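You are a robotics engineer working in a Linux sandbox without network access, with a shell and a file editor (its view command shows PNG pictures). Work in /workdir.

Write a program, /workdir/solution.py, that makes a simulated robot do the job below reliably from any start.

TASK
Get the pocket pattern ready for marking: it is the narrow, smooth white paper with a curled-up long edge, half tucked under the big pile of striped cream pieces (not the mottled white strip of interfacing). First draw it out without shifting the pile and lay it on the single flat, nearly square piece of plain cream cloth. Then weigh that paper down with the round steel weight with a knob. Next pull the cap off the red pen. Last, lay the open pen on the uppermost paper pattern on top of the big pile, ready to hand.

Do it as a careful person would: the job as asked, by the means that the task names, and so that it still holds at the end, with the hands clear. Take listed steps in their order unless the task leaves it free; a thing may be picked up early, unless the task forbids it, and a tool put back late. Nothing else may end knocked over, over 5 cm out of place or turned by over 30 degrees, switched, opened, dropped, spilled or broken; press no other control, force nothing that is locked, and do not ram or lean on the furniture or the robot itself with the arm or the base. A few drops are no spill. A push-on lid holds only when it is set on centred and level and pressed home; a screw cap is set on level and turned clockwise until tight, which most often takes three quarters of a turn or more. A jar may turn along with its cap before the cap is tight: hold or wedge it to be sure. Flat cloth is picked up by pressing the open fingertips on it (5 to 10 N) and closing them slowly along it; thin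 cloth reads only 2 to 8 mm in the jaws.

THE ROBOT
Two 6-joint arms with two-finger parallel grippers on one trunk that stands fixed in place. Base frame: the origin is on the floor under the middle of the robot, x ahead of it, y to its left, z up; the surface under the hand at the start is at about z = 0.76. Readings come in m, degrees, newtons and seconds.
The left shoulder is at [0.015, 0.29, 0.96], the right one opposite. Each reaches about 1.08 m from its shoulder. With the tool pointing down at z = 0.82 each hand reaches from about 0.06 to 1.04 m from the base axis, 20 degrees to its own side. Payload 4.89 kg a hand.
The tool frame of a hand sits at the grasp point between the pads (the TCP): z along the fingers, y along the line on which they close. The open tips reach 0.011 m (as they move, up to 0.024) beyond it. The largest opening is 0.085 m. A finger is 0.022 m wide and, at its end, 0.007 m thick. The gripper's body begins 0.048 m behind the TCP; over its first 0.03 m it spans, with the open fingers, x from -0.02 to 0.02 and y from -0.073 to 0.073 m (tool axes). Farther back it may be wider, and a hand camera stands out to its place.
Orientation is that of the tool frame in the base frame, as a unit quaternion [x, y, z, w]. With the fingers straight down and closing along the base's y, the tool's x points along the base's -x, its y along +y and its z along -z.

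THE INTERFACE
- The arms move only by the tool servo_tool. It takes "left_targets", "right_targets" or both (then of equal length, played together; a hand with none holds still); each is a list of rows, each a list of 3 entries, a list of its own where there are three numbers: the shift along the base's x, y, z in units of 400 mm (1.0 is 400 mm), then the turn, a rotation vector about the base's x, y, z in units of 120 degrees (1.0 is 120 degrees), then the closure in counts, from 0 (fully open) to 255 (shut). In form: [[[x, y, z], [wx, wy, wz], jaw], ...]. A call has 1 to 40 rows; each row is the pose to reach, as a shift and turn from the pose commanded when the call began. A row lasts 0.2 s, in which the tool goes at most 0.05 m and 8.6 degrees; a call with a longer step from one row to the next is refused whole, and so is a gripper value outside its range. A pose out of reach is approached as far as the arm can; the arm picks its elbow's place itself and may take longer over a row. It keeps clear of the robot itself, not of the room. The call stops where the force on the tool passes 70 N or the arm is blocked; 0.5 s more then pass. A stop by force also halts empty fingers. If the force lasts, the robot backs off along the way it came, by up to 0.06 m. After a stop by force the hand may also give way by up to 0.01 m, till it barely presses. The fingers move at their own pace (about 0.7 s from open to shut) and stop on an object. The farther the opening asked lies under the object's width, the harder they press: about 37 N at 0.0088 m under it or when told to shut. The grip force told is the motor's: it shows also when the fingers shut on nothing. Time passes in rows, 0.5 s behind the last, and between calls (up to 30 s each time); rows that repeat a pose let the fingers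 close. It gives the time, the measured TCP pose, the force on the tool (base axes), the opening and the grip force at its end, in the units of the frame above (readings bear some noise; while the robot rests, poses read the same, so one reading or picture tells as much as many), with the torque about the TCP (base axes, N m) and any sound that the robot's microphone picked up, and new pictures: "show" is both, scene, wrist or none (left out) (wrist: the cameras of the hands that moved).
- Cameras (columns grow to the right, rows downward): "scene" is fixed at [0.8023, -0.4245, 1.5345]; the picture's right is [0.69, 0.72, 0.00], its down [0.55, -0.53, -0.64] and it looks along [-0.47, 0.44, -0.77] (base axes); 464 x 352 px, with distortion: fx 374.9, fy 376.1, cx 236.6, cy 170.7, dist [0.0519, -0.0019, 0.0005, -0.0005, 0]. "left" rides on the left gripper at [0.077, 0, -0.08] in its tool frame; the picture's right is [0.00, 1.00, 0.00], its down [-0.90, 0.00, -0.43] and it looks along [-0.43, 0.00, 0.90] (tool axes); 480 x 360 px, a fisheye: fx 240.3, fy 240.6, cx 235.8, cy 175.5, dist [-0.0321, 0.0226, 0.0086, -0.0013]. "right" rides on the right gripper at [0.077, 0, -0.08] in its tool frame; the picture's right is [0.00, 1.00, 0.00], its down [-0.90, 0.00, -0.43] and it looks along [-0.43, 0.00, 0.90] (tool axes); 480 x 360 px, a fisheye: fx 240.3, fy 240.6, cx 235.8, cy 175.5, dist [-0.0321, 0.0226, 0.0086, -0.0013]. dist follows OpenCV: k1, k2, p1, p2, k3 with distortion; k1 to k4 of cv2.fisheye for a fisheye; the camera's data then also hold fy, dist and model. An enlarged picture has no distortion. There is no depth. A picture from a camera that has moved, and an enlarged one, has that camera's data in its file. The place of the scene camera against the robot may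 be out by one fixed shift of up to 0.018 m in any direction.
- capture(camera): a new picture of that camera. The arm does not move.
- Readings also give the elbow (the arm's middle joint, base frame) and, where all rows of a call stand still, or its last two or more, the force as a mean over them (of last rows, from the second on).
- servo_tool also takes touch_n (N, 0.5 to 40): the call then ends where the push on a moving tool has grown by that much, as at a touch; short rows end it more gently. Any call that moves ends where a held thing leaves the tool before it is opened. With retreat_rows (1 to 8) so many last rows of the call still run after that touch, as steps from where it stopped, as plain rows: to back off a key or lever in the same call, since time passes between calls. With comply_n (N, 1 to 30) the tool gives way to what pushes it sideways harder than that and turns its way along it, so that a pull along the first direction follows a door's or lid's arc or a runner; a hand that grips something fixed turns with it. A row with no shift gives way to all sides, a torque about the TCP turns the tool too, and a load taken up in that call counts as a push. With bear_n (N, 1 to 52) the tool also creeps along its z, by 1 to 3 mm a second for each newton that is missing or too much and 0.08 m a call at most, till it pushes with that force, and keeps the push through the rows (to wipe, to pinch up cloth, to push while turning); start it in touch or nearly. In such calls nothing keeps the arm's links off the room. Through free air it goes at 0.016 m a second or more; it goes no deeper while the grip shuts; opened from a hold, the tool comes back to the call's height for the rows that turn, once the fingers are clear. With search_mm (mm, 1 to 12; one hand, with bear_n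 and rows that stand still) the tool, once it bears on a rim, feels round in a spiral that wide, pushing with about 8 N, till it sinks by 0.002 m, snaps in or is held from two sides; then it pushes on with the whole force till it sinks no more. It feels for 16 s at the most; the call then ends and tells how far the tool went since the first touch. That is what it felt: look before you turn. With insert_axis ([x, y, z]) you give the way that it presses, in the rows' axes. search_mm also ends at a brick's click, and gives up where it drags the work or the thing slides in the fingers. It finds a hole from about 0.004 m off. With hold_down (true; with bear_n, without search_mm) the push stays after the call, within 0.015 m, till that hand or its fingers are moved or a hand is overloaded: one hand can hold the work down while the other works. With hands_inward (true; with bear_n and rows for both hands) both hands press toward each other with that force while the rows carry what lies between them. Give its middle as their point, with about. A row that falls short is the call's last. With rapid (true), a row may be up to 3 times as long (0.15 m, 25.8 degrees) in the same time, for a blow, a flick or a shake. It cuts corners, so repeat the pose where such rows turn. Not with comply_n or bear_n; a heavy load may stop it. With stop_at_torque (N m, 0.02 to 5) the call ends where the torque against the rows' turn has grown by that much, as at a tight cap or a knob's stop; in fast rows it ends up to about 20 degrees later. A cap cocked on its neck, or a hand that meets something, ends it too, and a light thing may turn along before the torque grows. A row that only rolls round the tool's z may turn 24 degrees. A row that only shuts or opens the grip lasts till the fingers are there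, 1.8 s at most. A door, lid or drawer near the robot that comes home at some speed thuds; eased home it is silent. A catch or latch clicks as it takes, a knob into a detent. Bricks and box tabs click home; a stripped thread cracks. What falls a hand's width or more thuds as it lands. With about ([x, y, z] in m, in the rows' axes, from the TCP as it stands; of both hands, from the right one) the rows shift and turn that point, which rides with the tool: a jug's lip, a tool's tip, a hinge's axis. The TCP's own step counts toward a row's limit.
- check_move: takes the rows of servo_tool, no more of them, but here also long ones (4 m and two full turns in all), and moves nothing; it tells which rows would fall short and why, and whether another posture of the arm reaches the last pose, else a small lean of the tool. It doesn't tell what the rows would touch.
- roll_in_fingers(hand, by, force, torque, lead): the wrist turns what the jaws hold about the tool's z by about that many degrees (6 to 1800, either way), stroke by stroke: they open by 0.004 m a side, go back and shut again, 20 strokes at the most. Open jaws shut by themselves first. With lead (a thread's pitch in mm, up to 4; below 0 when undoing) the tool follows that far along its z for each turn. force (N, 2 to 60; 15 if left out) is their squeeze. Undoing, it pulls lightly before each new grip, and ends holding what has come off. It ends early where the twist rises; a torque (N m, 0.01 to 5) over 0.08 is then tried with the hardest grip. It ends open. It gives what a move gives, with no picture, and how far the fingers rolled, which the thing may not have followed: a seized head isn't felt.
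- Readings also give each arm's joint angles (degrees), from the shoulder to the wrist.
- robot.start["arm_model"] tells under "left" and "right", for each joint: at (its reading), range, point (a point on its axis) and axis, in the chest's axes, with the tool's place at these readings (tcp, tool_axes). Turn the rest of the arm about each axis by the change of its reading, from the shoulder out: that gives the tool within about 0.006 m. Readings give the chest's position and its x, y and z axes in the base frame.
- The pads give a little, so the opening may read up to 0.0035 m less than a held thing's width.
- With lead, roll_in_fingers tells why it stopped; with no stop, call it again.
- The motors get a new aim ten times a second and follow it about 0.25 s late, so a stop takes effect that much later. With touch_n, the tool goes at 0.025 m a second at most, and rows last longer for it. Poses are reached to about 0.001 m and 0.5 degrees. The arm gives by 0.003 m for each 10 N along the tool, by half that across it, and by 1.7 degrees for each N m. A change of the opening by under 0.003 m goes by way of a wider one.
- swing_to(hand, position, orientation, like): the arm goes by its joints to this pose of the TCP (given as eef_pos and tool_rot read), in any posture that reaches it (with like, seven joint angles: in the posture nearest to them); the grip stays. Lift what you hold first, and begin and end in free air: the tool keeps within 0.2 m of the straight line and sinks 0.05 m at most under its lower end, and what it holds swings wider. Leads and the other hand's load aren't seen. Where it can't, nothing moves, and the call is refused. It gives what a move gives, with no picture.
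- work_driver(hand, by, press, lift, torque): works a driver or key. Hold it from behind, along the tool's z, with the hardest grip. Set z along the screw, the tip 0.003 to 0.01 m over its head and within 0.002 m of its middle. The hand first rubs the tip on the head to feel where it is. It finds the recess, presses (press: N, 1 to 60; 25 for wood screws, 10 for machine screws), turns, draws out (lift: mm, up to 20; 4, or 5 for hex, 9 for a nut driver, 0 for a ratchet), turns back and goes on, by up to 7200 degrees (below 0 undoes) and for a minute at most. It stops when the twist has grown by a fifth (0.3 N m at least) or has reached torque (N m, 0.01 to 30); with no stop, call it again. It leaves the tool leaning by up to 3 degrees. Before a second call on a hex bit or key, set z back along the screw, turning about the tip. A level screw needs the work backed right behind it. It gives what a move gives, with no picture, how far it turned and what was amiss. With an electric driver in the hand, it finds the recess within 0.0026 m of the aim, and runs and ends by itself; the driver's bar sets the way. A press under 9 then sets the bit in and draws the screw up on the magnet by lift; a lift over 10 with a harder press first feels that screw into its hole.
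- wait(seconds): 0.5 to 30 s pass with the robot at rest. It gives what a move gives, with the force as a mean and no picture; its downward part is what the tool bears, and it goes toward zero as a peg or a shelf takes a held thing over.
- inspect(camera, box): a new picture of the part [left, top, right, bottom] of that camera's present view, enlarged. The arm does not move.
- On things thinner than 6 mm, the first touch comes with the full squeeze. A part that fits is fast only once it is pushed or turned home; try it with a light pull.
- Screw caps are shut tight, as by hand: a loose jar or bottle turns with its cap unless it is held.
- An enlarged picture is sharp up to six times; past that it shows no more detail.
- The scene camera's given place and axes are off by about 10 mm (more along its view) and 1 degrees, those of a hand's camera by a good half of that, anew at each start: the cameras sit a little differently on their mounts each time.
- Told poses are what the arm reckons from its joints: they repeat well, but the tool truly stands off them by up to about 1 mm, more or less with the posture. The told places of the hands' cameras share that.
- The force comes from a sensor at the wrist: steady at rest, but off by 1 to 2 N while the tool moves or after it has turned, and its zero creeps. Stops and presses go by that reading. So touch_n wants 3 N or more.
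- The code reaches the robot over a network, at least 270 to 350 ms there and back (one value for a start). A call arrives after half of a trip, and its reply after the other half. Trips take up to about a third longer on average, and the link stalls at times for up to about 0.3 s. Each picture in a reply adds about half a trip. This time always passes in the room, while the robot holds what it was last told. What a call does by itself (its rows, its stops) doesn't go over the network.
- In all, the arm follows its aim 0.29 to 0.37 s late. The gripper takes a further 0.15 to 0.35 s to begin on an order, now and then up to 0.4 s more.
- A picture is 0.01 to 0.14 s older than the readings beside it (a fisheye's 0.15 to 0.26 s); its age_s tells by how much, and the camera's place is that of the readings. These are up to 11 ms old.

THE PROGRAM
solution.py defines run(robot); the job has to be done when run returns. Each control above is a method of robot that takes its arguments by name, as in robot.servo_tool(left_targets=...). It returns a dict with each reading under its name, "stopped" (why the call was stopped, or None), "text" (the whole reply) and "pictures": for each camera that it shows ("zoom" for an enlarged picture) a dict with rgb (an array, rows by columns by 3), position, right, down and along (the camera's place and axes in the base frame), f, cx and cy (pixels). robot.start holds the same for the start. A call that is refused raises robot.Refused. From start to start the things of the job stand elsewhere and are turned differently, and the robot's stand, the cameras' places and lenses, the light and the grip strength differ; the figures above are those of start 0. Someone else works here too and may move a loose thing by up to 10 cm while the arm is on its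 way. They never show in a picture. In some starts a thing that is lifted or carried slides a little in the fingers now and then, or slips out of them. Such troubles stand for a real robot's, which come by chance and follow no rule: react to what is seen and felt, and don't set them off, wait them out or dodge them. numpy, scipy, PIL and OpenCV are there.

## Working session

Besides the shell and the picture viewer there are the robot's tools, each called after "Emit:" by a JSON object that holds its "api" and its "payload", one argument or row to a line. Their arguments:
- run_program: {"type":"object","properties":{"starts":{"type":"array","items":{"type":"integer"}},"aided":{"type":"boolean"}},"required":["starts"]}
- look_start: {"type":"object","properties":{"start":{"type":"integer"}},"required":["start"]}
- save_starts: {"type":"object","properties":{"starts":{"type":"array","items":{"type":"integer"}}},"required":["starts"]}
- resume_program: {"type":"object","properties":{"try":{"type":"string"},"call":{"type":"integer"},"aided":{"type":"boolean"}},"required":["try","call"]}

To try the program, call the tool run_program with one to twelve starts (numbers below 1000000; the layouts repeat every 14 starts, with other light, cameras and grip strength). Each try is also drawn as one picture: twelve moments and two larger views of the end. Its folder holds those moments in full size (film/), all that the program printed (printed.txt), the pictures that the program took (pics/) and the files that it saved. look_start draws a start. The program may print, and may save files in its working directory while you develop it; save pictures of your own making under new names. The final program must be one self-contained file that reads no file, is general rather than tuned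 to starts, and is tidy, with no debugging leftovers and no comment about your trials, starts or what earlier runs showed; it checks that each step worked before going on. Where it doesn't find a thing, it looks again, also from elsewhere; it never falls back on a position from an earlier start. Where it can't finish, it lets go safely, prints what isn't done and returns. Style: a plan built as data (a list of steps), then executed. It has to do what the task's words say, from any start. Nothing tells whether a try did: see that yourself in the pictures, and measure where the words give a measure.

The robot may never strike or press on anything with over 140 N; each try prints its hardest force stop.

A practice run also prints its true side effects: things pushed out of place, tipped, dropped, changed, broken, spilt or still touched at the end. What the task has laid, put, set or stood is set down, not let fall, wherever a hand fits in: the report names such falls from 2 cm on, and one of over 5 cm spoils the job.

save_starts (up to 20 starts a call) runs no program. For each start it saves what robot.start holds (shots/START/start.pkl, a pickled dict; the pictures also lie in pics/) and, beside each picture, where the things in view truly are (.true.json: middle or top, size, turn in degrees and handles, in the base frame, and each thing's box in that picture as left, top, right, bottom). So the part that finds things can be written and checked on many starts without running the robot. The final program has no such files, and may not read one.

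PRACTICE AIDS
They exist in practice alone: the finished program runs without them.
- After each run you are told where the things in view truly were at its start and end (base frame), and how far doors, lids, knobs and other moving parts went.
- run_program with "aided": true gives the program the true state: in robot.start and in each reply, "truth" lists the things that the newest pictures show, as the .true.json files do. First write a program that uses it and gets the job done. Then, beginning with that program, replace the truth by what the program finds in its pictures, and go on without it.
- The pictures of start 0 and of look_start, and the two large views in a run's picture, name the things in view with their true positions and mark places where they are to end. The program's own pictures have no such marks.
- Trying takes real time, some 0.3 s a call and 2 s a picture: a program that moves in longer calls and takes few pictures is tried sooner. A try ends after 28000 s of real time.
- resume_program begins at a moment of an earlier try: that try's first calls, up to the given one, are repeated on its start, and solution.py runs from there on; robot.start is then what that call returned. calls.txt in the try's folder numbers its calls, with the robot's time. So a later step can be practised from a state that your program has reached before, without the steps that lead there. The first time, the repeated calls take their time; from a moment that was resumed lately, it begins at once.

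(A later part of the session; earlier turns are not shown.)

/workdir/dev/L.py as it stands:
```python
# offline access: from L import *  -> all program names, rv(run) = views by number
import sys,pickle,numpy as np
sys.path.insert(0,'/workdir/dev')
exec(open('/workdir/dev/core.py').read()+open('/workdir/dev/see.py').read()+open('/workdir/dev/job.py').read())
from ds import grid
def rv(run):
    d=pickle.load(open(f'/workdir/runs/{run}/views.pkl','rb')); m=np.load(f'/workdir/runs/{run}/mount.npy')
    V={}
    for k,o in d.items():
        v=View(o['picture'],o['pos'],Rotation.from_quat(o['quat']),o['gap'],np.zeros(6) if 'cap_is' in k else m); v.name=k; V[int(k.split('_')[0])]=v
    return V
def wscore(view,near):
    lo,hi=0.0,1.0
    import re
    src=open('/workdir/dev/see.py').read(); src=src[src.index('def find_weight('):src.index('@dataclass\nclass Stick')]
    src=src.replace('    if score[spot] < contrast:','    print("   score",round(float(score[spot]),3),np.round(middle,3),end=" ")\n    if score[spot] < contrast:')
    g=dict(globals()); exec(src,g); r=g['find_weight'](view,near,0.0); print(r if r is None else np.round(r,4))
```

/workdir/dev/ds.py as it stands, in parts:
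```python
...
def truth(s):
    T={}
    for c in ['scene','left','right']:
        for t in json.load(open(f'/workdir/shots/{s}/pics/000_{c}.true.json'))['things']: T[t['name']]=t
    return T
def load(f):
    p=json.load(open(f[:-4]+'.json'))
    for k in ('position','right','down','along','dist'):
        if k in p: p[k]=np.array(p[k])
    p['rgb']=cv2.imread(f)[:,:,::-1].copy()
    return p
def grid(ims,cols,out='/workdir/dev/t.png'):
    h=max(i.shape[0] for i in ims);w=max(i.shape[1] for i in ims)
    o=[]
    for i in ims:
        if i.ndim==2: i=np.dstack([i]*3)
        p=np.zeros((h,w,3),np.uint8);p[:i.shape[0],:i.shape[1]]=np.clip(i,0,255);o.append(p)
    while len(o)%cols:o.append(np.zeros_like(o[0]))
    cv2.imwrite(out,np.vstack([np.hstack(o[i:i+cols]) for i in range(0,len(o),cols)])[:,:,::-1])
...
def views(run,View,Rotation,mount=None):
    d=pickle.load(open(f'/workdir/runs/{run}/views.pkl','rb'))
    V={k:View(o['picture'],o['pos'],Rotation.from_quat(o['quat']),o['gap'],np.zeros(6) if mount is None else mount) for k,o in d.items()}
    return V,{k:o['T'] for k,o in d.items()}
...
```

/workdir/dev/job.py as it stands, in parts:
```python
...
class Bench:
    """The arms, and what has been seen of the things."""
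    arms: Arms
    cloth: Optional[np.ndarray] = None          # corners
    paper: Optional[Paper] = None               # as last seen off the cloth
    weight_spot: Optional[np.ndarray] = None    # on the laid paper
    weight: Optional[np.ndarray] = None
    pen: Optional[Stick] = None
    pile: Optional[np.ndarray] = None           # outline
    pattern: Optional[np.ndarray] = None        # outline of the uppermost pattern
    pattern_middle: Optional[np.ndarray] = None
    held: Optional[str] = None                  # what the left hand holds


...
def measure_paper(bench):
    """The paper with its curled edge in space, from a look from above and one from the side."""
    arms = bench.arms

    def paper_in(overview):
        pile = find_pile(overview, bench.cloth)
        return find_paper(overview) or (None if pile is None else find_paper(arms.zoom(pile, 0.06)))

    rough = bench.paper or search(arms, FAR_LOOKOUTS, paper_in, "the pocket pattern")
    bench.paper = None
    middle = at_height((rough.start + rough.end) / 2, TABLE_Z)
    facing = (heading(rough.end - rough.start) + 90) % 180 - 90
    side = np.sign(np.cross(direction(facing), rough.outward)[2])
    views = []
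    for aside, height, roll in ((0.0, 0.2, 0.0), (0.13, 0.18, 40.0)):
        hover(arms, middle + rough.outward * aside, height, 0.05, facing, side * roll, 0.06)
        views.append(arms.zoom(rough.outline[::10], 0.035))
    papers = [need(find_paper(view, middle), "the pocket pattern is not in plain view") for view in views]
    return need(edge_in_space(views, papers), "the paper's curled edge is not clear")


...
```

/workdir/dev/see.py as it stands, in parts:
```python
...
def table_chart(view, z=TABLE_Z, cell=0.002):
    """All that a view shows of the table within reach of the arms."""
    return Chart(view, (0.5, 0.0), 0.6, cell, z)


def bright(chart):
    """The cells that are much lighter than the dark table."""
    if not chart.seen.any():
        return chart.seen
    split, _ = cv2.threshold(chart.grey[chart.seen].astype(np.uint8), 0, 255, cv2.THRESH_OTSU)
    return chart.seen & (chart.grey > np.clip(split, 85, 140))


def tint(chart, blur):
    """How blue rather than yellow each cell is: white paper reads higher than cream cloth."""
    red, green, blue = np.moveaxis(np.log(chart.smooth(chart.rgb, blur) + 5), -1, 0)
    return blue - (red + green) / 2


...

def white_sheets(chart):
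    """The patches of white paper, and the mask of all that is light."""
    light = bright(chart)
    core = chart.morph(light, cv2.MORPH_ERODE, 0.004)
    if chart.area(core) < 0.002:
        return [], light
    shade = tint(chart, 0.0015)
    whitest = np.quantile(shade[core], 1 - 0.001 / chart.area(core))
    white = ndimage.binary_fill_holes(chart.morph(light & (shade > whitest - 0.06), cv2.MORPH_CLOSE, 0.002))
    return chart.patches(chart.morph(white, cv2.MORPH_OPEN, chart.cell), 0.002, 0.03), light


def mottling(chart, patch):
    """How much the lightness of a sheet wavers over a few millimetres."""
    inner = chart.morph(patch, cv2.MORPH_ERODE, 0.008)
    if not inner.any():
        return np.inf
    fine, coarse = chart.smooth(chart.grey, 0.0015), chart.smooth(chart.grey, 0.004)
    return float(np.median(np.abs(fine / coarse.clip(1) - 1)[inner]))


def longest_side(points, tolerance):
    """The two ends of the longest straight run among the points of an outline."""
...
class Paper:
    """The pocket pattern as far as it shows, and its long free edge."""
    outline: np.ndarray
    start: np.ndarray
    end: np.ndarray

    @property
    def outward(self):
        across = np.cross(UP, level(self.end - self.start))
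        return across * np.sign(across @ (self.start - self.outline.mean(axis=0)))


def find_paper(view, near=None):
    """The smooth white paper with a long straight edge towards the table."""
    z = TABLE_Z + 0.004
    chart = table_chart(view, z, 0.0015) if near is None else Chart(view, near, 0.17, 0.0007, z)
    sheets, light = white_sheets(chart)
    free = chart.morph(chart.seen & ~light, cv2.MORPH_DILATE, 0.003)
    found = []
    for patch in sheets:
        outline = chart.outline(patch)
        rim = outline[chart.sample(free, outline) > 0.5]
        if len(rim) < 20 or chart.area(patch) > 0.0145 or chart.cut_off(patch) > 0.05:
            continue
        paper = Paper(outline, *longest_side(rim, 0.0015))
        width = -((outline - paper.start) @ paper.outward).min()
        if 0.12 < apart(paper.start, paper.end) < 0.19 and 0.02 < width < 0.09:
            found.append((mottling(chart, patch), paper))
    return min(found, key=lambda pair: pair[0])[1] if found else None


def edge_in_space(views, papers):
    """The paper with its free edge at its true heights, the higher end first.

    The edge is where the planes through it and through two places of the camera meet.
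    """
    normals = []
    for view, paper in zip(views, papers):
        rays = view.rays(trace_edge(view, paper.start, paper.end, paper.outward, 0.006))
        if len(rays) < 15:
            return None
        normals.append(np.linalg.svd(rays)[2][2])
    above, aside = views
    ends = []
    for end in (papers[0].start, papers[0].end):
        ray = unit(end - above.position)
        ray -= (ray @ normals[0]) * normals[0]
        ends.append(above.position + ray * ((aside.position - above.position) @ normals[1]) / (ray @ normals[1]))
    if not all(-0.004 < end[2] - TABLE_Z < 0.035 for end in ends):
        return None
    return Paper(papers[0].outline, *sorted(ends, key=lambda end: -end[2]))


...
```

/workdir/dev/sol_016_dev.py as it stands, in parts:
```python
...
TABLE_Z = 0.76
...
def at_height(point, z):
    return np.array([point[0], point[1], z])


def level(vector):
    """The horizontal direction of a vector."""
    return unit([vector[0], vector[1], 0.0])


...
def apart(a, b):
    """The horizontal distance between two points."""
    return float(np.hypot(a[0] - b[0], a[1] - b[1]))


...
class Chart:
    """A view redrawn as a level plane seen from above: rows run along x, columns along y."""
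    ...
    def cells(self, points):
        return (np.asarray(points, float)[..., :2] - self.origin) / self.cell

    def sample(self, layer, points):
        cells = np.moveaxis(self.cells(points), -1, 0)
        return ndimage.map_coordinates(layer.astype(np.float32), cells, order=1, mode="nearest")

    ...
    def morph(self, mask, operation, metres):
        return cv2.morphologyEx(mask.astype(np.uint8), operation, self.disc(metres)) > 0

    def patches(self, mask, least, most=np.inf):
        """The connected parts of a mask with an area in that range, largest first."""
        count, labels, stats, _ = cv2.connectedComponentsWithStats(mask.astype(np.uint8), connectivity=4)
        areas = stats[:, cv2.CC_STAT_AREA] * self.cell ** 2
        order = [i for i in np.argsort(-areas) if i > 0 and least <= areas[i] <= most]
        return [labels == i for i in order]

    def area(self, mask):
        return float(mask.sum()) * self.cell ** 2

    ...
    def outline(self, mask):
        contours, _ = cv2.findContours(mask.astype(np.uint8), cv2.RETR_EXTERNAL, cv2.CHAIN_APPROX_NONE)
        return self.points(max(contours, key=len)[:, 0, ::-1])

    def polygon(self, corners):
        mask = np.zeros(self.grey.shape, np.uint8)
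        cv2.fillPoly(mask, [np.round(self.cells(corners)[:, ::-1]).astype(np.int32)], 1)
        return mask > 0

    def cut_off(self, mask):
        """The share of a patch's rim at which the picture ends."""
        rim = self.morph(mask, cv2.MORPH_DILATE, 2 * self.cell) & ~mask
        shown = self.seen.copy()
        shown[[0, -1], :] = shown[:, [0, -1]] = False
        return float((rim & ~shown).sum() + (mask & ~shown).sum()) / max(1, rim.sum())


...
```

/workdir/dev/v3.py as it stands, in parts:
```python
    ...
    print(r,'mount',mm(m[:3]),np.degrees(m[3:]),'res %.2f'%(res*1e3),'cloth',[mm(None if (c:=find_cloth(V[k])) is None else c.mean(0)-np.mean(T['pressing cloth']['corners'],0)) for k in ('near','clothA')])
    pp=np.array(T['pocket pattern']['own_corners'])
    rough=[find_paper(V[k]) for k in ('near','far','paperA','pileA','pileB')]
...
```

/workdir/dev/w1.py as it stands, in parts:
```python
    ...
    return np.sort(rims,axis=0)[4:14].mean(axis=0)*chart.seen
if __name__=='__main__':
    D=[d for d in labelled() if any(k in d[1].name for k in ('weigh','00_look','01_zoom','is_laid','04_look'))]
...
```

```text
truly, at the start (base frame, m): pocket pattern middle [0.599, -0.153, 0.761], its own corners [[0.653, -0.184, 0.76], [0.706, -0.125, 0.762], [0.536, -0.121, 0.768], [0.513, -0.194, 0.76]], 100% lying open; pressing cloth middle [0.397, 0.207, 0.76], its own corners [[0.52, 0.07, 0.76], [0.514, 0.349, 0.76], [0.275, 0.345, 0.761], [0.28, 0.065, 0.761]], 100% lying open; pattern weight middle [0.304, -0.203, 0.775], turned 137.0 degrees; red fabric pen middle [0.407, -0.117, 0.766], turned -180.0 degrees; sleeve head pattern middle [0.595, -0.266, 0.783], its own corners [[0.664, -0.345, 0.783], [0.701, -0.182, 0.783], [0.538, -0.189, 0.783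], [0.474, -0.348, 0.783]], 100% lying open; pin box lid middle [0.733, 0.074, 0.79], turned to -0.0 degrees (shut 0.0, open 175.0); pin box middle [0.733, 0.074, 0.773], turned -173.0 degrees; cuff pattern middle [0.657, -0.435, 0.76], its own corners [[0.739, -0.483, 0.76], [0.72, -0.388, 0.76], [0.582, -0.389, 0.76], [0.588, -0.478, 0.76]], 100% lying open; collar pattern middle [0.666, -0.323, 0.777], its own corners [[0.712, -0.356, 0.777], [0.735, -0.308, 0.777], [0.615, -0.275, 0.777], [0.602, -0.352, 0.777]], 100% lying open; sleeve vent pattern middle [0.571, -0.318, 0.783], its own corners [[0.664, -0.376, 0.783], [0.673, -0.254, 0.783], [0.489, -0.258, 0.783], [0.464, -0.386, 0.783]], 100% lying open; folded top sleeve middle [0.572, -0.331, 0.782], its own corners [[0.701, -0.173, 0.777], [0.712, -0.178, 0.78], [0.485, -0.163, 0.781], [0.479, -0.163, 0.778]], 54% lying open; folded side panel middle [0.563, -0.349, 0.777], its own corners [[0.711, -0.179, 0.772], [0.721, -0.184, 0.775], [0.477, -0.169, 0.775], [0.471, -0.169, 0.773]], 54% lying open; folded front panel middle [0.55, -0.364, 0.772], its own corners [[0.724, -0.179, 0.767], [0.734, -0.184, 0.769], [0.472, -0.169, 0.77], [0.466, -0.168, 0.767]], 53% lying open; thread end middle [0.714, -0.508, 0.76]; folded back panel middle [0.548, -0.361, 0.763], its own corners [[0.736, -0.182, 0.761], [0.746, -0.186, 0.764], [0.466, -0.172, 0.764], [0.46, -0.171, 0.761]], 55% lying open; folded pocket bag middle [0.63, -0.617, 0.803], its own corners [[0.53, -0.689, 0.798], [0.532, -0.678, 0.8], [0.734, -0.676, 0.81], [0.733, -0.687, 0.808]], 54% lying open
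truly, at the end (base frame, m): pocket pattern middle [0.405, 0.222, 0.762], its own corners [[0.378, 0.166, 0.763], [0.441, 0.118, 0.765], [0.433, 0.287, 0.767], [0.357, 0.304, 0.763]], 100% lying open; pressing cloth middle [0.397, 0.207, 0.76], its own corners [[0.52, 0.07, 0.76], [0.514, 0.349, 0.76], [0.275, 0.345, 0.761], [0.28, 0.065, 0.761]], 100% lying open; pattern weight middle [0.402, 0.226, 0.776], turned 140.0 degrees; red fabric pen middle [0.596, -0.269, 0.788], turned 177.0 degrees; sleeve head pattern middle [0.594, -0.266, 0.783], its own corners [[0.664, -0.345, 0.784], [0.7, -0.181, 0.783], [0.536, -0.189, 0.783], [0.474, -0.349, 0.783]], 100% lying open; folded pocket bag middle [0.63, -0.617, 0.803], its own corners [[0.53, -0.689, 0.798], [0.532, -0.678, 0.8], [0.734, -0.676, 0.81], [0.733, -0.687, 0.808]], 54% lying open; folded suiting middle [0.635, -0.618, 0.789], its own corners [[0.446, -0.524, 0.776], [0.442, -0.527, 0.786], [0.465, -0.721, 0.791], [0.475, -0.72, 0.783]], 52% lying open; folded lining middle [0.633, -0.642, 0.77], its own corners [[0.437, -0.541, 0.765], [0.447, -0.544, 0.773], [0.443, -0.741, 0.774], [0.433, -0.741, 0.765]], 54% lying open; folded front panel middle [0.55, -0.364, 0.772], its own corners [[0.724, -0.179, 0.767], [0.734, -0.184, 0.769], [0.472, -0.169, 0.77], [0.466, -0.168, 0.767]], 53% lying open; folded back panel middle [0.548, -0.361, 0.763], its own corners [[0.736, -0.182, 0.761], [0.746, -0.186, 0.764], [0.466, -0.172, 0.764], [0.46, -0.171, 0.761]], 55% lying open; cuff pattern middle [0.657, -0.435, 0.76], its own corners [[0.739, -0.483, 0.76], [0.72, -0.388, 0.76], [0.582, -0.389, 0.76], [0.588, -0.478, 0.76]], 100% lying open; folded side panel middle [0.563, -0.349, 0.777], its own corners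 [[0.711, -0.179, 0.772], [0.721, -0.184, 0.775], [0.477, -0.17, 0.775], [0.471, -0.169, 0.773]], 54% lying open; sleeve vent pattern middle [0.571, -0.318, 0.783], its own corners [[0.664, -0.376, 0.783], [0.673, -0.253, 0.783], [0.489, -0.258, 0.783], [0.465, -0.386, 0.783]], 100% lying open; folded top sleeve middle [0.572, -0.331, 0.782], its own corners [[0.701, -0.173, 0.777], [0.712, -0.178, 0.78], [0.485, -0.163, 0.781], [0.479, -0.163, 0.778]], 54% lying open; lamp plug middle [0.278, -0.85, 0.801], turned 90.0 degrees; pin box lid middle [0.733, 0.074, 0.79], turned to -0.0 degrees (shut 0.0, open 175.0)
truly, parts that move: pin box lid turns from 0 (shut) to 175 (open) degrees: -0 at the start, -0 to -0 on the way, -0 at the end
draw out the pocket pattern and lay it on the cloth: the pocket pattern is not in plain view
draw out the pocket pattern and lay it on the cloth: the pocket pattern is not in plain view
draw out the pocket pattern and lay it on the cloth: the pocket pattern is not in plain view
All steps are done.

start 227: the program ran to its end; ended at 160 s after 85 calls; force stops 0; side effects: none; picture: runs/019_start227/film.png
truly, at the start (base frame, m): pocket pattern middle [0.599, -0.103, 0.761], its own corners [[0.653, -0.134, 0.76], [0.706, -0.075, 0.762], [0.536, -0.071, 0.768], [0.513, -0.144, 0.76]], 100% lying open; pressing cloth middle [0.397, 0.257, 0.76], its own corners [[0.52, 0.12, 0.76], [0.514, 0.399, 0.76], [0.275, 0.395, 0.761], [0.28, 0.115, 0.761]], 100% lying open; pattern weight middle [0.339, -0.035, 0.775], turned -59.0 degrees; red fabric pen middle [0.407, -0.067, 0.766], turned -180.0 degrees; sleeve head pattern middle [0.595, -0.216, 0.783], its own corners [[0.664, -0.295, 0.783],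 [0.701, -0.132, 0.783], [0.538, -0.139, 0.783], [0.474, -0.298, 0.783]], 100% lying open; pin box lid middle [0.733, 0.124, 0.79], turned to -0.0 degrees (shut 0.0, open 175.0); sleeve vent pattern middle [0.571, -0.268, 0.783], its own corners [[0.664, -0.326, 0.783], [0.673, -0.204, 0.783], [0.489, -0.208, 0.783], [0.464, -0.336, 0.783]], 100% lying open; folded top sleeve middle [0.572, -0.281, 0.782], its own corners [[0.701, -0.123, 0.777], [0.712, -0.128, 0.78], [0.485, -0.113, 0.781], [0.479, -0.113, 0.778]], 54% lying open; pin box middle [0.733, 0.124, 0.773], turned -173.0 degrees; folded side panel middle [0.563, -0.299, 0.777], its own corners [[0.711, -0.129, 0.772], [0.721, -0.134, 0.775], [0.477, -0.119, 0.775], [0.471, -0.119, 0.773]], 54% lying open; folded front panel middle [0.55, -0.314, 0.772], its own corners [[0.724, -0.129, 0.767], [0.734, -0.134, 0.769], [0.472, -0.119, 0.77], [0.466, -0.118, 0.767]], 53% lying open; folded back panel middle [0.548, -0.311, 0.763], its own corners [[0.736, -0.132, 0.761], [0.746, -0.136, 0.764], [0.466, -0.122, 0.764], [0.46, -0.121, 0.761]], 55% lying open; interfacing strip middle [0.643, 0.02, 0.761], its own corners [[0.759, -0.031, 0.764], [0.74, 0.058, 0.76], [0.548, 0.072, 0.762], [0.516, -0.013, 0.761]], 100% lying open; collar pattern middle [0.666, -0.273, 0.777], its own corners [[0.712, -0.306, 0.777], [0.735, -0.258, 0.777], [0.615, -0.225, 0.777], [0.602, -0.302, 0.777]], 100% lying open; pen cap middle [0.405, -0.125, 0.766], turned 180.0 degrees; cuff pattern middle [0.657, -0.385, 0.76], its own corners [[0.739, -0.433, 0.76], [0.72, -0.338, 0.76], [0.582, -0.339, 0.76], [0.588, -0.428, 0.76]], 100% lying open
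truly, at the end (base frame, m): pocket pattern middle [0.407, 0.268, 0.762], its own corners [[0.381, 0.212, 0.763], [0.444, 0.165, 0.765], [0.434, 0.334, 0.767], [0.358, 0.35, 0.763]], 100% lying open; pressing cloth middle [0.397, 0.257, 0.76], its own corners [[0.52, 0.12, 0.76], [0.514, 0.399, 0.76], [0.275, 0.395, 0.761], [0.28, 0.115, 0.761]], 100% lying open; pattern weight middle [0.405, 0.271, 0.776], turned -62.0 degrees; red fabric pen middle [0.596, -0.223, 0.788], turned 179.0 degrees; sleeve head pattern middle [0.594, -0.216, 0.783], its own corners [[0.664, -0.294, 0.783], [0.699, -0.13, 0.783], [0.536, -0.14, 0.783], [0.474, -0.299, 0.783]], 100% lying open; folded pocket bag middle [0.63, -0.567, 0.803], its own corners [[0.53, -0.639, 0.798], [0.532, -0.628, 0.8], [0.734, -0.626, 0.81], [0.733, -0.637, 0.808]], 54% lying open; folded suiting middle [0.635, -0.568, 0.789], its own corners [[0.446, -0.474, 0.776], [0.442, -0.477, 0.786], [0.465, -0.671, 0.791], [0.475, -0.67, 0.783]], 52% lying open; folded lining middle [0.633, -0.592, 0.77], its own corners [[0.437, -0.491, 0.765], [0.447, -0.494, 0.773], [0.443, -0.691, 0.774], [0.433, -0.691, 0.765]], 54% lying open; lamp plug middle [0.278, -0.8, 0.801], turned 90.0 degrees; cuff pattern middle [0.657, -0.385, 0.76], its own corners [[0.739, -0.433, 0.76], [0.72, -0.338, 0.76], [0.582, -0.339, 0.76], [0.588, -0.428, 0.76]], 100% lying open; pin box lid middle [0.733, 0.124, 0.79], turned to -0.0 degrees (shut 0.0, open 175.0); folded front panel middle [0.55, -0.314, 0.772], its own corners [[0.724, -0.129, 0.767], [0.734, -0.134, 0.769], [0.472, -0.119, 0.77], [0.466, -0.118, 0.767]], 53% lying open; folded back panel middle [0.548, -0.311, 0.763], its own corners [[0.736, -0.132, 0.761], [0.746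, -0.136, 0.764], [0.466, -0.122, 0.764], [0.46, -0.121, 0.761]], 55% lying open; pin box middle [0.733, 0.124, 0.773], turned -173.0 degrees; interfacing strip middle [0.643, 0.02, 0.761], its own corners [[0.759, -0.031, 0.764], [0.74, 0.058, 0.76], [0.548, 0.072, 0.762], [0.516, -0.013, 0.761]], 100% lying open; folded side panel middle [0.563, -0.299, 0.777], its own corners [[0.711, -0.129, 0.772], [0.721, -0.134, 0.775], [0.477, -0.119, 0.775], [0.471, -0.119, 0.773]], 54% lying open
truly, parts that move: pin box lid turns from 0 (shut) to 175 (open) degrees: -0 at the start, -0 to -0 on the way, -0 at the end
draw out the pocket pattern and lay it on the cloth: the pocket pattern is not in plain view
All steps are done.
```

```bash
cd /workdir && grep -E "matching_height|find_top_pattern" runs/019_start22*/log.txt | cut -c1-150; sed -n '/step 5/,$p' runs/019_start224/log.txt | grep -E "red_sticks|view .*pen_is_laid|==" | head -8 | cut -c1-200; grep -E "view|find_paper|edge_in" runs/019_start226/log.txt | sed -n '5,32p' | cut -c1-200
```

```text
runs/019_start220/log.txt:    find_top_pattern -> ['<294>', [0.6404, -0.2704, 0.78]]
runs/019_start220/log.txt:    matching_height -> 0.781
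runs/019_start220/log.txt:    find_top_pattern -> ['<282>', [0.6533, -0.2648, 0.781]]
runs/019_start221/log.txt:    find_top_pattern -> ['<304>', [0.5937, -0.2193, 0.78]]
runs/019_start221/log.txt:    matching_height -> 0.782
runs/019_start221/log.txt:    find_top_pattern -> ['<295>', [0.5943, -0.2166, 0.782]]
runs/019_start222/log.txt:    find_top_pattern -> ['<307>', [0.5422, -0.2201, 0.78]]
runs/019_start222/log.txt:    matching_height -> 0.784
runs/019_start222/log.txt:    find_top_pattern -> ['<294>', [0.543, -0.217, 0.784]]
runs/019_start223/log.txt:    find_top_pattern -> ['<296>', [0.6457, -0.1649, 0.78]]
runs/019_start223/log.txt:    matching_height -> 0.781
runs/019_start223/log.txt:    find_top_pattern -> None
runs/019_start223/log.txt:    find_top_pattern -> ['<294>', [0.6454, -0.1647, 0.78]]
runs/019_start223/log.txt:    matching_height -> 0.781
runs/019_start223/log.txt:    find_top_pattern -> ['<266>', [0.6442, -0.1528, 0.781]]
runs/019_start224/log.txt:    find_top_pattern -> ['<300>', [0.5936, -0.2673, 0.78]]
runs/019_start224/log.txt:    matching_height -> 0.782
runs/019_start224/log.txt:    find_top_pattern -> ['<223>', [0.6055, -0.2353, 0.782]]
runs/019_start225/log.txt:    find_top_pattern -> ['<299>', [0.595, -0.2171, 0.78]]
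runs/019_start225/log.txt:    matching_height -> 0.782
runs/019_start225/log.txt:    find_top_pattern -> ['<274>', [0.6004, -0.2098, 0.782]]
runs/019_start226/log.txt:    find_top_pattern -> ['<303>', [0.595, -0.2681, 0.78]]
runs/019_start226/log.txt:    matching_height -> 0.782
runs/019_start226/log.txt:    find_top_pattern -> ['<298>', [0.5951, -0.2654, 0.782]]
runs/019_start227/log.txt:    find_top_pattern -> ['<211>', [0.6114, -0.173, 0.78]]
runs/019_start227/log.txt:    matching_height -> 0.775
runs/019_start227/log.txt:    find_top_pattern -> ['<297>', [0.5956, -0.22, 0.775]]
== lay_pen -> True
[135.2] view 20_look-pen_is_laid
    red_sticks -> [{'middle': [0.6058, -0.2375, 0.7875], 'along': [0.0341, 0.9994, 0.0], 'length': 0.1317}]
== pen_is_laid -> False
    red_sticks -> [{'middle': [0.6062, -0.246, 0.7655], 'along': [0.032, 0.9995, -0.0], 'length': 0.1522}]
    red_sticks -> [{'middle': [0.602, -0.2467, 0.7655], 'along': [0.0393, 0.9992, 0.0], 'length': 0.1507}]
== lay_pen -> True
[159.5] view 25_look-pen_is_laid
[15.8] view 04_look-search-study_pile
[15.8] view 05_zoom-pattern_in-search-study_pile
    find_paper -> None
[19.7] view 06_zoom-study_pile
[23.0] view 07_look-search-measure_paper-lay_paper
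    find_paper -> {'outline': '<217>', 'start': [0.6845, -0.1252, 0.764], 'end': [0.536, -0.1219, 0.764]}
[26.3] view 08_zoom-measure_paper-lay_paper
[29.2] view 09_zoom-measure_paper-lay_paper
    find_paper -> None
[32.7] travel<hover<view_cloth<paper_is_laid left p=[0.4342, 0.2082, 0.9593] F=[0.6, 0.1, 0.2] gap=0.0852 gf=0.1  
[32.7] view 10_zoom-view_cloth-paper_is_laid
[32.7] view 11_zoom-laid_paper-paper_is_laid
[37.0] view 12_look-search-measure_paper-lay_paper
    find_paper -> {'outline': '<234>', 'start': [0.689, -0.1265, 0.764], 'end': [0.536, -0.1217, 0.764]}
[40.4] view 13_zoom-measure_paper-lay_paper
[43.5] view 14_zoom-measure_paper-lay_paper
    find_paper -> None
[47.0] travel<hover<view_cloth<paper_is_laid left p=[0.4352, 0.2082, 0.9596] F=[0.3, -0.1, 0.0] gap=0.0852 gf=0.1  
[47.0] view 15_zoom-view_cloth-paper_is_laid
[47.0] view 16_zoom-laid_paper-paper_is_laid
[51.3] view 17_look-search-measure_paper-lay_paper
    find_paper -> {'outline': '<237>', 'start': [0.689, -0.1252, 0.764], 'end': [0.5345, -0.1218, 0.764]}
[54.6] view 18_zoom-measure_paper-lay_paper
[57.6] view 19_zoom-measure_paper-lay_paper
    find_paper -> {'outline': '<561>', 'start': [0.6952, -0.1247, 0.764], 'end': [0.5349, -0.1207, 0.764]}
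    find_paper -> None
[61.2] travel<hover<view_cloth<paper_is_laid left p=[0.4347, 0.2079, 0.9603] F=[0.2, -0.3, 0.3] gap=0.0852 gf=0.1  
[61.2] view 20_zoom-view_cloth-paper_is_laid
```

```bash
cd /workdir/dev && cat > p2.py <<'E'
from L import *
import pickle,glob,os
from ds import truth
ims=[]
runs=sys.argv[1:]
for run in runs:
    V=rv(run); d,_,_=pickle.load(open(f'/workdir/runs/{run}/bench2.pkl','rb'))
    T=truth(int(run.split('start')[1])%14)['sleeve head pattern']
    v=[v for v in V.values() if v.name.endswith('zoom-study_pile')][-1]
    z=d['pattern_middle'][2]
    c=Chart(v,np.array(T['centre'])+[0,-0.03,0],0.2,0.0013,z)
    t=tint(c,0.004); m=np.median(t[c.polygon(np.array(T['own_corners']))])
    im=np.clip(c.rgb*c.seen[...,None],0,255).astype(np.uint8).copy()
    tt=np.dstack([np.clip(128+(t-m)*1500,0,255).astype(np.uint8)]*3).copy()
    for i in (im,tt):
      for o,col in ((d['pattern'],(0,0,255)),(np.array(T['own_corners']),(0,255,0))):
        cv2.polylines(i,[np.round(c.cells(o)[:,::-1]).astype(np.int32)],True,col,1)
    a=np.vstack([im[::-1,::-1],tt[::-1,::-1]]).copy(); cv2.putText(a,run,(4,14),0,0.45,(255,0,0),1); ims.append(a)
grid(ims,4)
E
python3 p2.py 019_start224 019_start223 019_start220 019_start225
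```

```text
(no output)
```

View /workdir/dev/t.png

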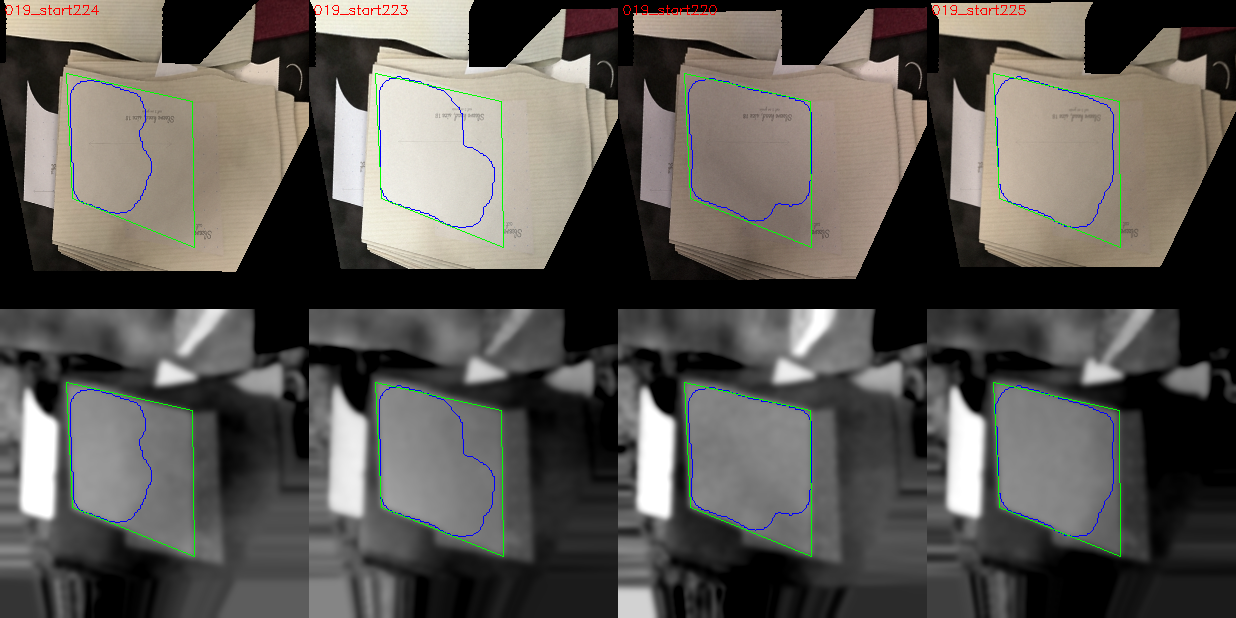

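```bash
cd /workdir/dev && cat > p3.py <<'E'
from L import *
from ds import truth
ims=[]
for run,n in [a.split(':') for a in sys.argv[1:]]:
    v=rv(run)[int(n)]
    T=truth(int(run.split('start')[1])%14)['pocket pattern']
    c=Chart(v,np.array(T['centre'])+[0.01,0.03,0],0.17,0.0007,TABLE_Z+0.004)
    sheets,light=white_sheets(c)
    t=tint(c,0.0015); core=c.morph(light,cv2.MORPH_ERODE,0.004); w=np.quantile(t[core],1-0.001/c.area(core))
    im=np.clip(c.rgb*c.seen[...,None],0,255).astype(np.uint8).copy()
    tt=np.dstack([np.clip(200+(t-w)*1000,0,255).astype(np.uint8)*light]*3).copy()
    for p in sheets:
        cv2.polylines(tt,[np.round(c.cells(c.outline(p))[:,::-1]).astype(np.int32)],True,(255,0,0),1); print(run,n,'area',round(c.area(p),4),'cut',round(c.cut_off(p),3))
    a=np.vstack([im[::-1,::-1][60:-60,100:-80],tt[::-1,::-1][60:-60,100:-80]]).copy(); cv2.putText(a,run+':'+n,(4,14),0,0.45,(255,0,0),1); ims.append(a)
grid(ims,4)
E
grep -E "view|find_paper" ../runs/019_start227/log.txt | sed -n '7,14p' | cut -c1-150;  grep -E "view|find_paper" ../runs/014_start208/log.txt | sed -n '7,14p' | cut -c1-150; python3 p3.py 019_start226:8 019_start226:19 019_start227:7 019_start227:8; grep pen_in_space ../runs/019_start224/log.txt | cut -c30-130 | head -5
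```

```text
    find_paper -> {'outline': '<234>', 'start': [0.686, -0.0772, 0.764], 'end': [0.536, -0.073, 0.764]}
[19.3] view 06_zoom-study_pile
[22.4] view 07_zoom-measure_paper-lay_paper
[25.6] view 08_zoom-measure_paper-lay_paper
    find_paper -> None
[29.0] travel<hover<view_cloth<paper_is_laid left p=[0.4348, 0.2563, 0.9594] F=[-0.7, -0.5, -1.3] gap=0.0852 gf=0.1  
[29.0] view 09_zoom-view_cloth-paper_is_laid
[29.0] view 10_zoom-laid_paper-paper_is_laid
    find_paper -> {'outline': '<260>', 'start': [0.647, -0.0752, 0.764], 'end': [0.485, -0.0716, 0.764]}
[18.3] view 06_zoom-study_pile-attempt-attempt
[21.2] view 07_zoom-measure_paper-lay_paper-attempt-attempt
[24.0] view 08_zoom-measure_paper-lay_paper-attempt-attempt
    find_paper -> {'outline': '<572>', 'start': [0.6487, -0.0753, 0.764], 'end': [0.4842, -0.0716, 0.764]}
    find_paper -> {'outline': '<581>', 'start': [0.6508, -0.0725, 0.764], 'end': [0.4842, -0.076, 0.764]}
[53.9] rise<travel<hover<view_cloth<paper_is_laid<attempt left p=[0.4128, 0.3171, 0.86] F=[-1.9, 4.0, -1.9] gap=0.0117 gf=0.0  
[57.6] travel<hover<view_cloth<paper_is_laid<attempt<attempt left p=[0.3851, 0.2577, 0.96] F=[1.3, 0.8, -2.0] gap=0.0853 gf=0.1  
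019_start226 8 area 0.0064 cut 0.402
019_start226 19 area 0.0059 cut 0.289
019_start227 7 area 0.0057 cut 0.327
019_start227 8 area 0.0089 cut 0.483
019_start227 8 area 0.0059 cut 0.0
: [0.4062, -0.1232, 0.7655], 'along': [-0.0433, -0.9991, 0.0], 'length': 0.1477}
: [0.6062, -0.2368, 0.7922], 'along': [0.0326, 0.9987, -0.0399], 'length': 0.129}
: [0.6062, -0.2353, 0.7915], 'along': [0.0279, 0.9987, -0.0419], 'length': 0.1302}
: [0.6041, -0.2351, 0.7904], 'along': [0.0098, 0.9993, -0.0374], 'length': 0.1305}
: [0.6057, -0.2358, 0.7896], 'along': [0.0344, 0.9986, -0.0396], 'length': 0.1316}
```

View /workdir/dev/t.png

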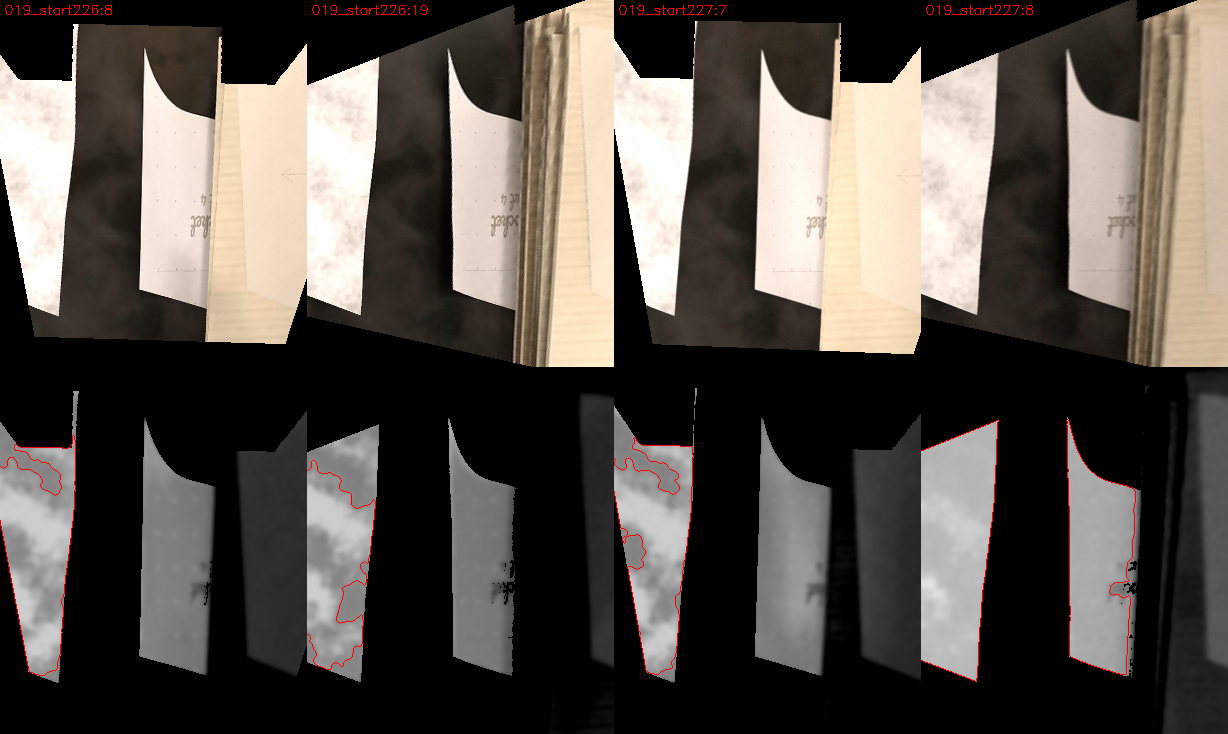

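```bash
cd /workdir && python3 - <<'E'
s=open('dev/see.py').read()
a=s.index('def white_sheets(');b=s.index('def mottling(')
s=s[:a]+'''def white_sheets(chart, light):
    """The light patches that are whiter than a level of tint, for one level after another."""
    core = chart.morph(light, cv2.MORPH_ERODE, 0.004)
    if chart.area(core) < 0.002:
        return
    shade = tint(chart, 0.0015)
    whitest = np.quantile(shade[core], 1 - 0.001 / chart.area(core))
    for least in whitest - np.arange(0.03, 0.2, 0.02):
        white = ndimage.binary_fill_holes(chart.morph(light & (shade > least), cv2.MORPH_CLOSE, 0.002))
        yield from chart.patches(chart.morph(white, cv2.MORPH_OPEN, chart.cell), 0.002, 0.0145)


'''+s[b:]
a=s.index('def find_paper(');b=s.index('def edge_in_space(')
s=s[:a]+'''def find_paper(view, near=None):
    """The smooth white paper with a long straight edge towards the table."""
    z = TABLE_Z + 0.004
    chart = table_chart(view, z, 0.0015) if near is None else Chart(view, near, 0.17, 0.0007, z)
    light = bright(chart)
    free = chart.morph(chart.seen & ~light, cv2.MORPH_DILATE, 0.003)
    found = []
    for patch in white_sheets(chart, light):
        outline = chart.outline(patch)
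        rim = outline[chart.sample(free, outline) > 0.5]
        if len(rim) < 20 or chart.cut_off(patch) > 0.05:
            continue
        paper = Paper(outline, *longest_side(rim, 0.0015))
        width = -((outline - paper.start) @ paper.outward).min()
        if 0.12 < apart(paper.start, paper.end) < 0.19 and 0.02 < width < 0.09:
            found.append((mottling(chart, patch), paper))
    if not found:
        return None
    smoothest = min(found, key=lambda pair: pair[0])[1]
    same = [paper for _, paper in found if apart(paper.middle, smoothest.middle) < 0.03]
    return same[len(same) // 2]


'''+s[b:]
s=s.replace('''    @property
    def outward(self):''','''    @property
    def middle(self):
        return (self.start + self.end) / 2

    @property
    def outward(self):''')
open('dev/see.py','w').write(s)
s=open('dev/job.py').read()
s=s.replace("at_height((rough.start + rough.end) / 2, TABLE_Z)","at_height(rough.middle, TABLE_Z)")
open('dev/job.py','w').write(s)
E
cd dev && cat > q1.py <<'E'
from L import *
from ds import truth
import glob,os,time
from multiprocessing import Pool
def one(run):
    V=rv(run); T=np.array(truth(int(run.split('start')[1])%14)['pocket pattern']['own_corners']); a,b=T[2],T[1]
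    out=[]; close=[]
    for k,v in V.items():
        if 'weigh' in v.name or 'uncap' in v.name: break
        near='zoom-measure_paper' in v.name
        if not(near or 'study_pile' in v.name and 'search' in v.name or 'search-measure' in v.name): continue
        p=find_paper(v,(a+b)/2 if near else None)
        if p is None: out.append(f'{k}{"c" if near else ""}:None')
        else:
            e=apart(p.middle,(a+b)/2)*1000
            if e>(8 if near else 14): out.append(f'{k}{"c" if near else ""}:{e:.0f}')
        if near:
            close.append((v,p))
            if len(close)==2:
                if all(p for _,p in close):
                    r=edge_in_space(*zip(*close))
                    out.append('E None' if r is None else 'E'+str(np.round((r.start-a)*1000).astype(int).tolist()).replace(' ','')+f'{((r.outline-r.start)@level(r.end-r.start)).min()*1000:.0f}/{((r.outline-r.start)@level(r.end-r.start)).max()*1000:.0f}')
                close=[]
    return run[:3]+run[9:]+' '+' '.join(out)
runs=[os.path.basename(os.path.dirname(f)) for f in sorted(glob.glob('/workdir/runs/*/views.pkl')) if os.path.exists(f.replace('views.pkl','mount.npy'))]
runs=[r for r in runs if r[:3] not in ('010','011','013','015','017','018') and r[:3]>=(sys.argv[1] if len(sys.argv)>1 else '0')]
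if __name__=='__main__':
    with Pool(4) as P: print('\n'.join(P.map(one,runs)))
E
nproc; time python3 q1.py
```

```text
2
0097 E[1,1,1]-12/162 9:691 10:None 11:235 12:None 13:695 14:293 15:511 16:None 17:None 18:691 19:None 20:429 21:None 22:695 23:292 24:None 25:None 26:None 27:691 28:None 29:430 30:None 31:695 32:293 33:None 34:None 35:None 36:690 37:None 38:233 39:None 40:695 41:None 42:None 43:None 44:517
0127 E[1,1,1]-13/164
014200 E[0,1,0]-12/164
014201 E[0,1,0]-12/163
014202 E[1,1,0]-13/164
014204 5:428 E[0,0,0]-12/165
014206 E[0,0,1]-12/164
014208 5:234 E[-1,0,0]-12/165 10:None 11:None 12:None 13:None 14:None 15:None 16:None 17:None 18:None 19:None
014209 E[-1,1,0]-12/164
014212 E[1,0,1]-13/166
016206 E[0,0,1]-12/166
016212 E[1,0,2]-13/166
016213 E[0,0,1]-12/163
016215 E[-1,1,0]-13/164
016217 E[1,0,0]-12/165
016219 E[1,-1,0]-12/164
019220 E[0,2,0]-12/163
019221 E[0,1,0]-12/165
019222 E[-1,0,0]-12/163
019223 4:None 7:None E[1,0,0]-12/165
019224 E[-2,0,0]-12/164
019225 E[0,0,0]-12/164
019226 E[0,1,0]-12/164 E[-1,1,1]-12/165 E[-1,1,0]-12/164 E[-1,1,0]-12/166
019227 E[0,0,0]-13/165 11:54 E[0,0,1]-13/163
real	0m41.486s
user	1m16.645s
sys	0m3.401s
```

```bash
cd /workdir/dev && cat > p4.py <<'E'
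from L import *
ims=[]
for run,n in [a.split(':') for a in sys.argv[1:]]:
    v=rv(run)[int(n)]
    chart=table_chart(v,TABLE_Z+0.004,0.0015); light=bright(chart)
    free = chart.morph(chart.seen & ~light, cv2.MORPH_DILATE, 0.003)
    im=np.clip(chart.rgb*chart.seen[...,None],0,255).astype(np.uint8).copy(); print(run,n)
    for patch in white_sheets(chart,light):
        outline = chart.outline(patch); rim = outline[chart.sample(free, outline) > 0.5]
        if len(rim) < 20 or chart.cut_off(patch) > 0.05: continue
        paper = Paper(outline, *longest_side(rim, 0.0015)); width = -((outline - paper.start) @ paper.outward).min()
        if 0.12 < apart(paper.start, paper.end) < 0.19 and 0.02 < width < 0.09:
            d=(rim-paper.start)@paper.outward; n_on=(np.abs(d)<0.002).sum()*chart.cell/apart(paper.start,paper.end)
            print('  ',np.round(paper.middle[:2],2),'L %.3f w %.3f A %.4f mot %.4f on %.2f'%(apart(paper.start,paper.end),width,chart.area(patch),mottling(chart,patch),n_on))
            cv2.polylines(im,[np.round(chart.cells(outline)[:,::-1]).astype(np.int32)],True,(255,0,0),1)
    ims.append(im[::-1,::-1][40:500,250:])
grid([cv2.resize(i,None,fx=.7,fy=.7,interpolation=cv2.INTER_AREA) for i in ims],3)
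E
python3 p4.py 014_start204:5 014_start208:5 019_start227:11 019_start223:4 019_start223:5 009_start7:9
```

```text
014_start204 5
   [ 0.57 -0.07] L 0.158 w 0.043 A 0.0061 mot 0.0046 on 1.02
   [ 0.57 -0.07] L 0.165 w 0.045 A 0.0065 mot 0.0049 on 1.01
   [ 0.57 -0.07] L 0.165 w 0.047 A 0.0066 mot 0.0051 on 1.01
   [ 0.57 -0.07] L 0.165 w 0.047 A 0.0067 mot 0.0052 on 1.01
   [ 0.57 -0.07] L 0.165 w 0.049 A 0.0069 mot 0.0051 on 1.01
   [ 0.57 -0.07] L 0.165 w 0.050 A 0.0071 mot 0.0053 on 1.01
   [ 0.31 -0.41] L 0.123 w 0.051 A 0.0022 mot 0.0038 on 0.99
014_start208 5
   [ 0.57 -0.07] L 0.162 w 0.045 A 0.0064 mot 0.0038 on 1.01
   [ 0.57 -0.07] L 0.162 w 0.046 A 0.0066 mot 0.0040 on 1.02
   [ 0.57 -0.07] L 0.162 w 0.047 A 0.0067 mot 0.0041 on 1.02
   [ 0.57 -0.07] L 0.162 w 0.048 A 0.0069 mot 0.0042 on 1.02
   [ 0.57 -0.07] L 0.162 w 0.051 A 0.0072 mot 0.0044 on 1.02
   [ 0.68 -0.28] L 0.136 w 0.067 A 0.0066 mot 0.0034 on 0.32
019_start227 11
   [ 0.6  -0.02] L 0.143 w 0.088 A 0.0117 mot 0.0013 on 0.34
   [ 0.61 -0.08] L 0.152 w 0.038 A 0.0048 mot 0.0023 on 0.45
   [ 0.61 -0.08] L 0.161 w 0.042 A 0.0059 mot 0.0027 on 1.04
   [ 0.62 -0.07] L 0.162 w 0.053 A 0.0067 mot 0.0028 on 1.01
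019_start223 4
019_start223 5
   [ 0.66 -0.02] L 0.152 w 0.042 A 0.0059 mot 0.0035 on 1.01
   [ 0.67 -0.02] L 0.156 w 0.044 A 0.0062 mot 0.0039 on 1.03
   [ 0.67 -0.02] L 0.156 w 0.045 A 0.0064 mot 0.0041 on 1.03
   [ 0.67 -0.02] L 0.156 w 0.051 A 0.0068 mot 0.0042 on 1.03
009_start7 9
   [0.8  0.53] L 0.136 w 0.028 A 0.0037 mot 0.0265 on 0.72
   [0.8  0.53] L 0.136 w 0.028 A 0.0037 mot 0.0265 on 0.72
   [0.8  0.53] L 0.136 w 0.028 A 0.0037 mot 0.0265 on 0.72
   [0.8  0.53] L 0.136 w 0.028 A 0.0037 mot 0.0265 on 0.72
   [0.8  0.53] L 0.136 w 0.028 A 0.0037 mot 0.0265 on 0.72
   [0.8  0.53] L 0.136 w 0.028 A 0.0037 mot 0.0265 on 0.72
```

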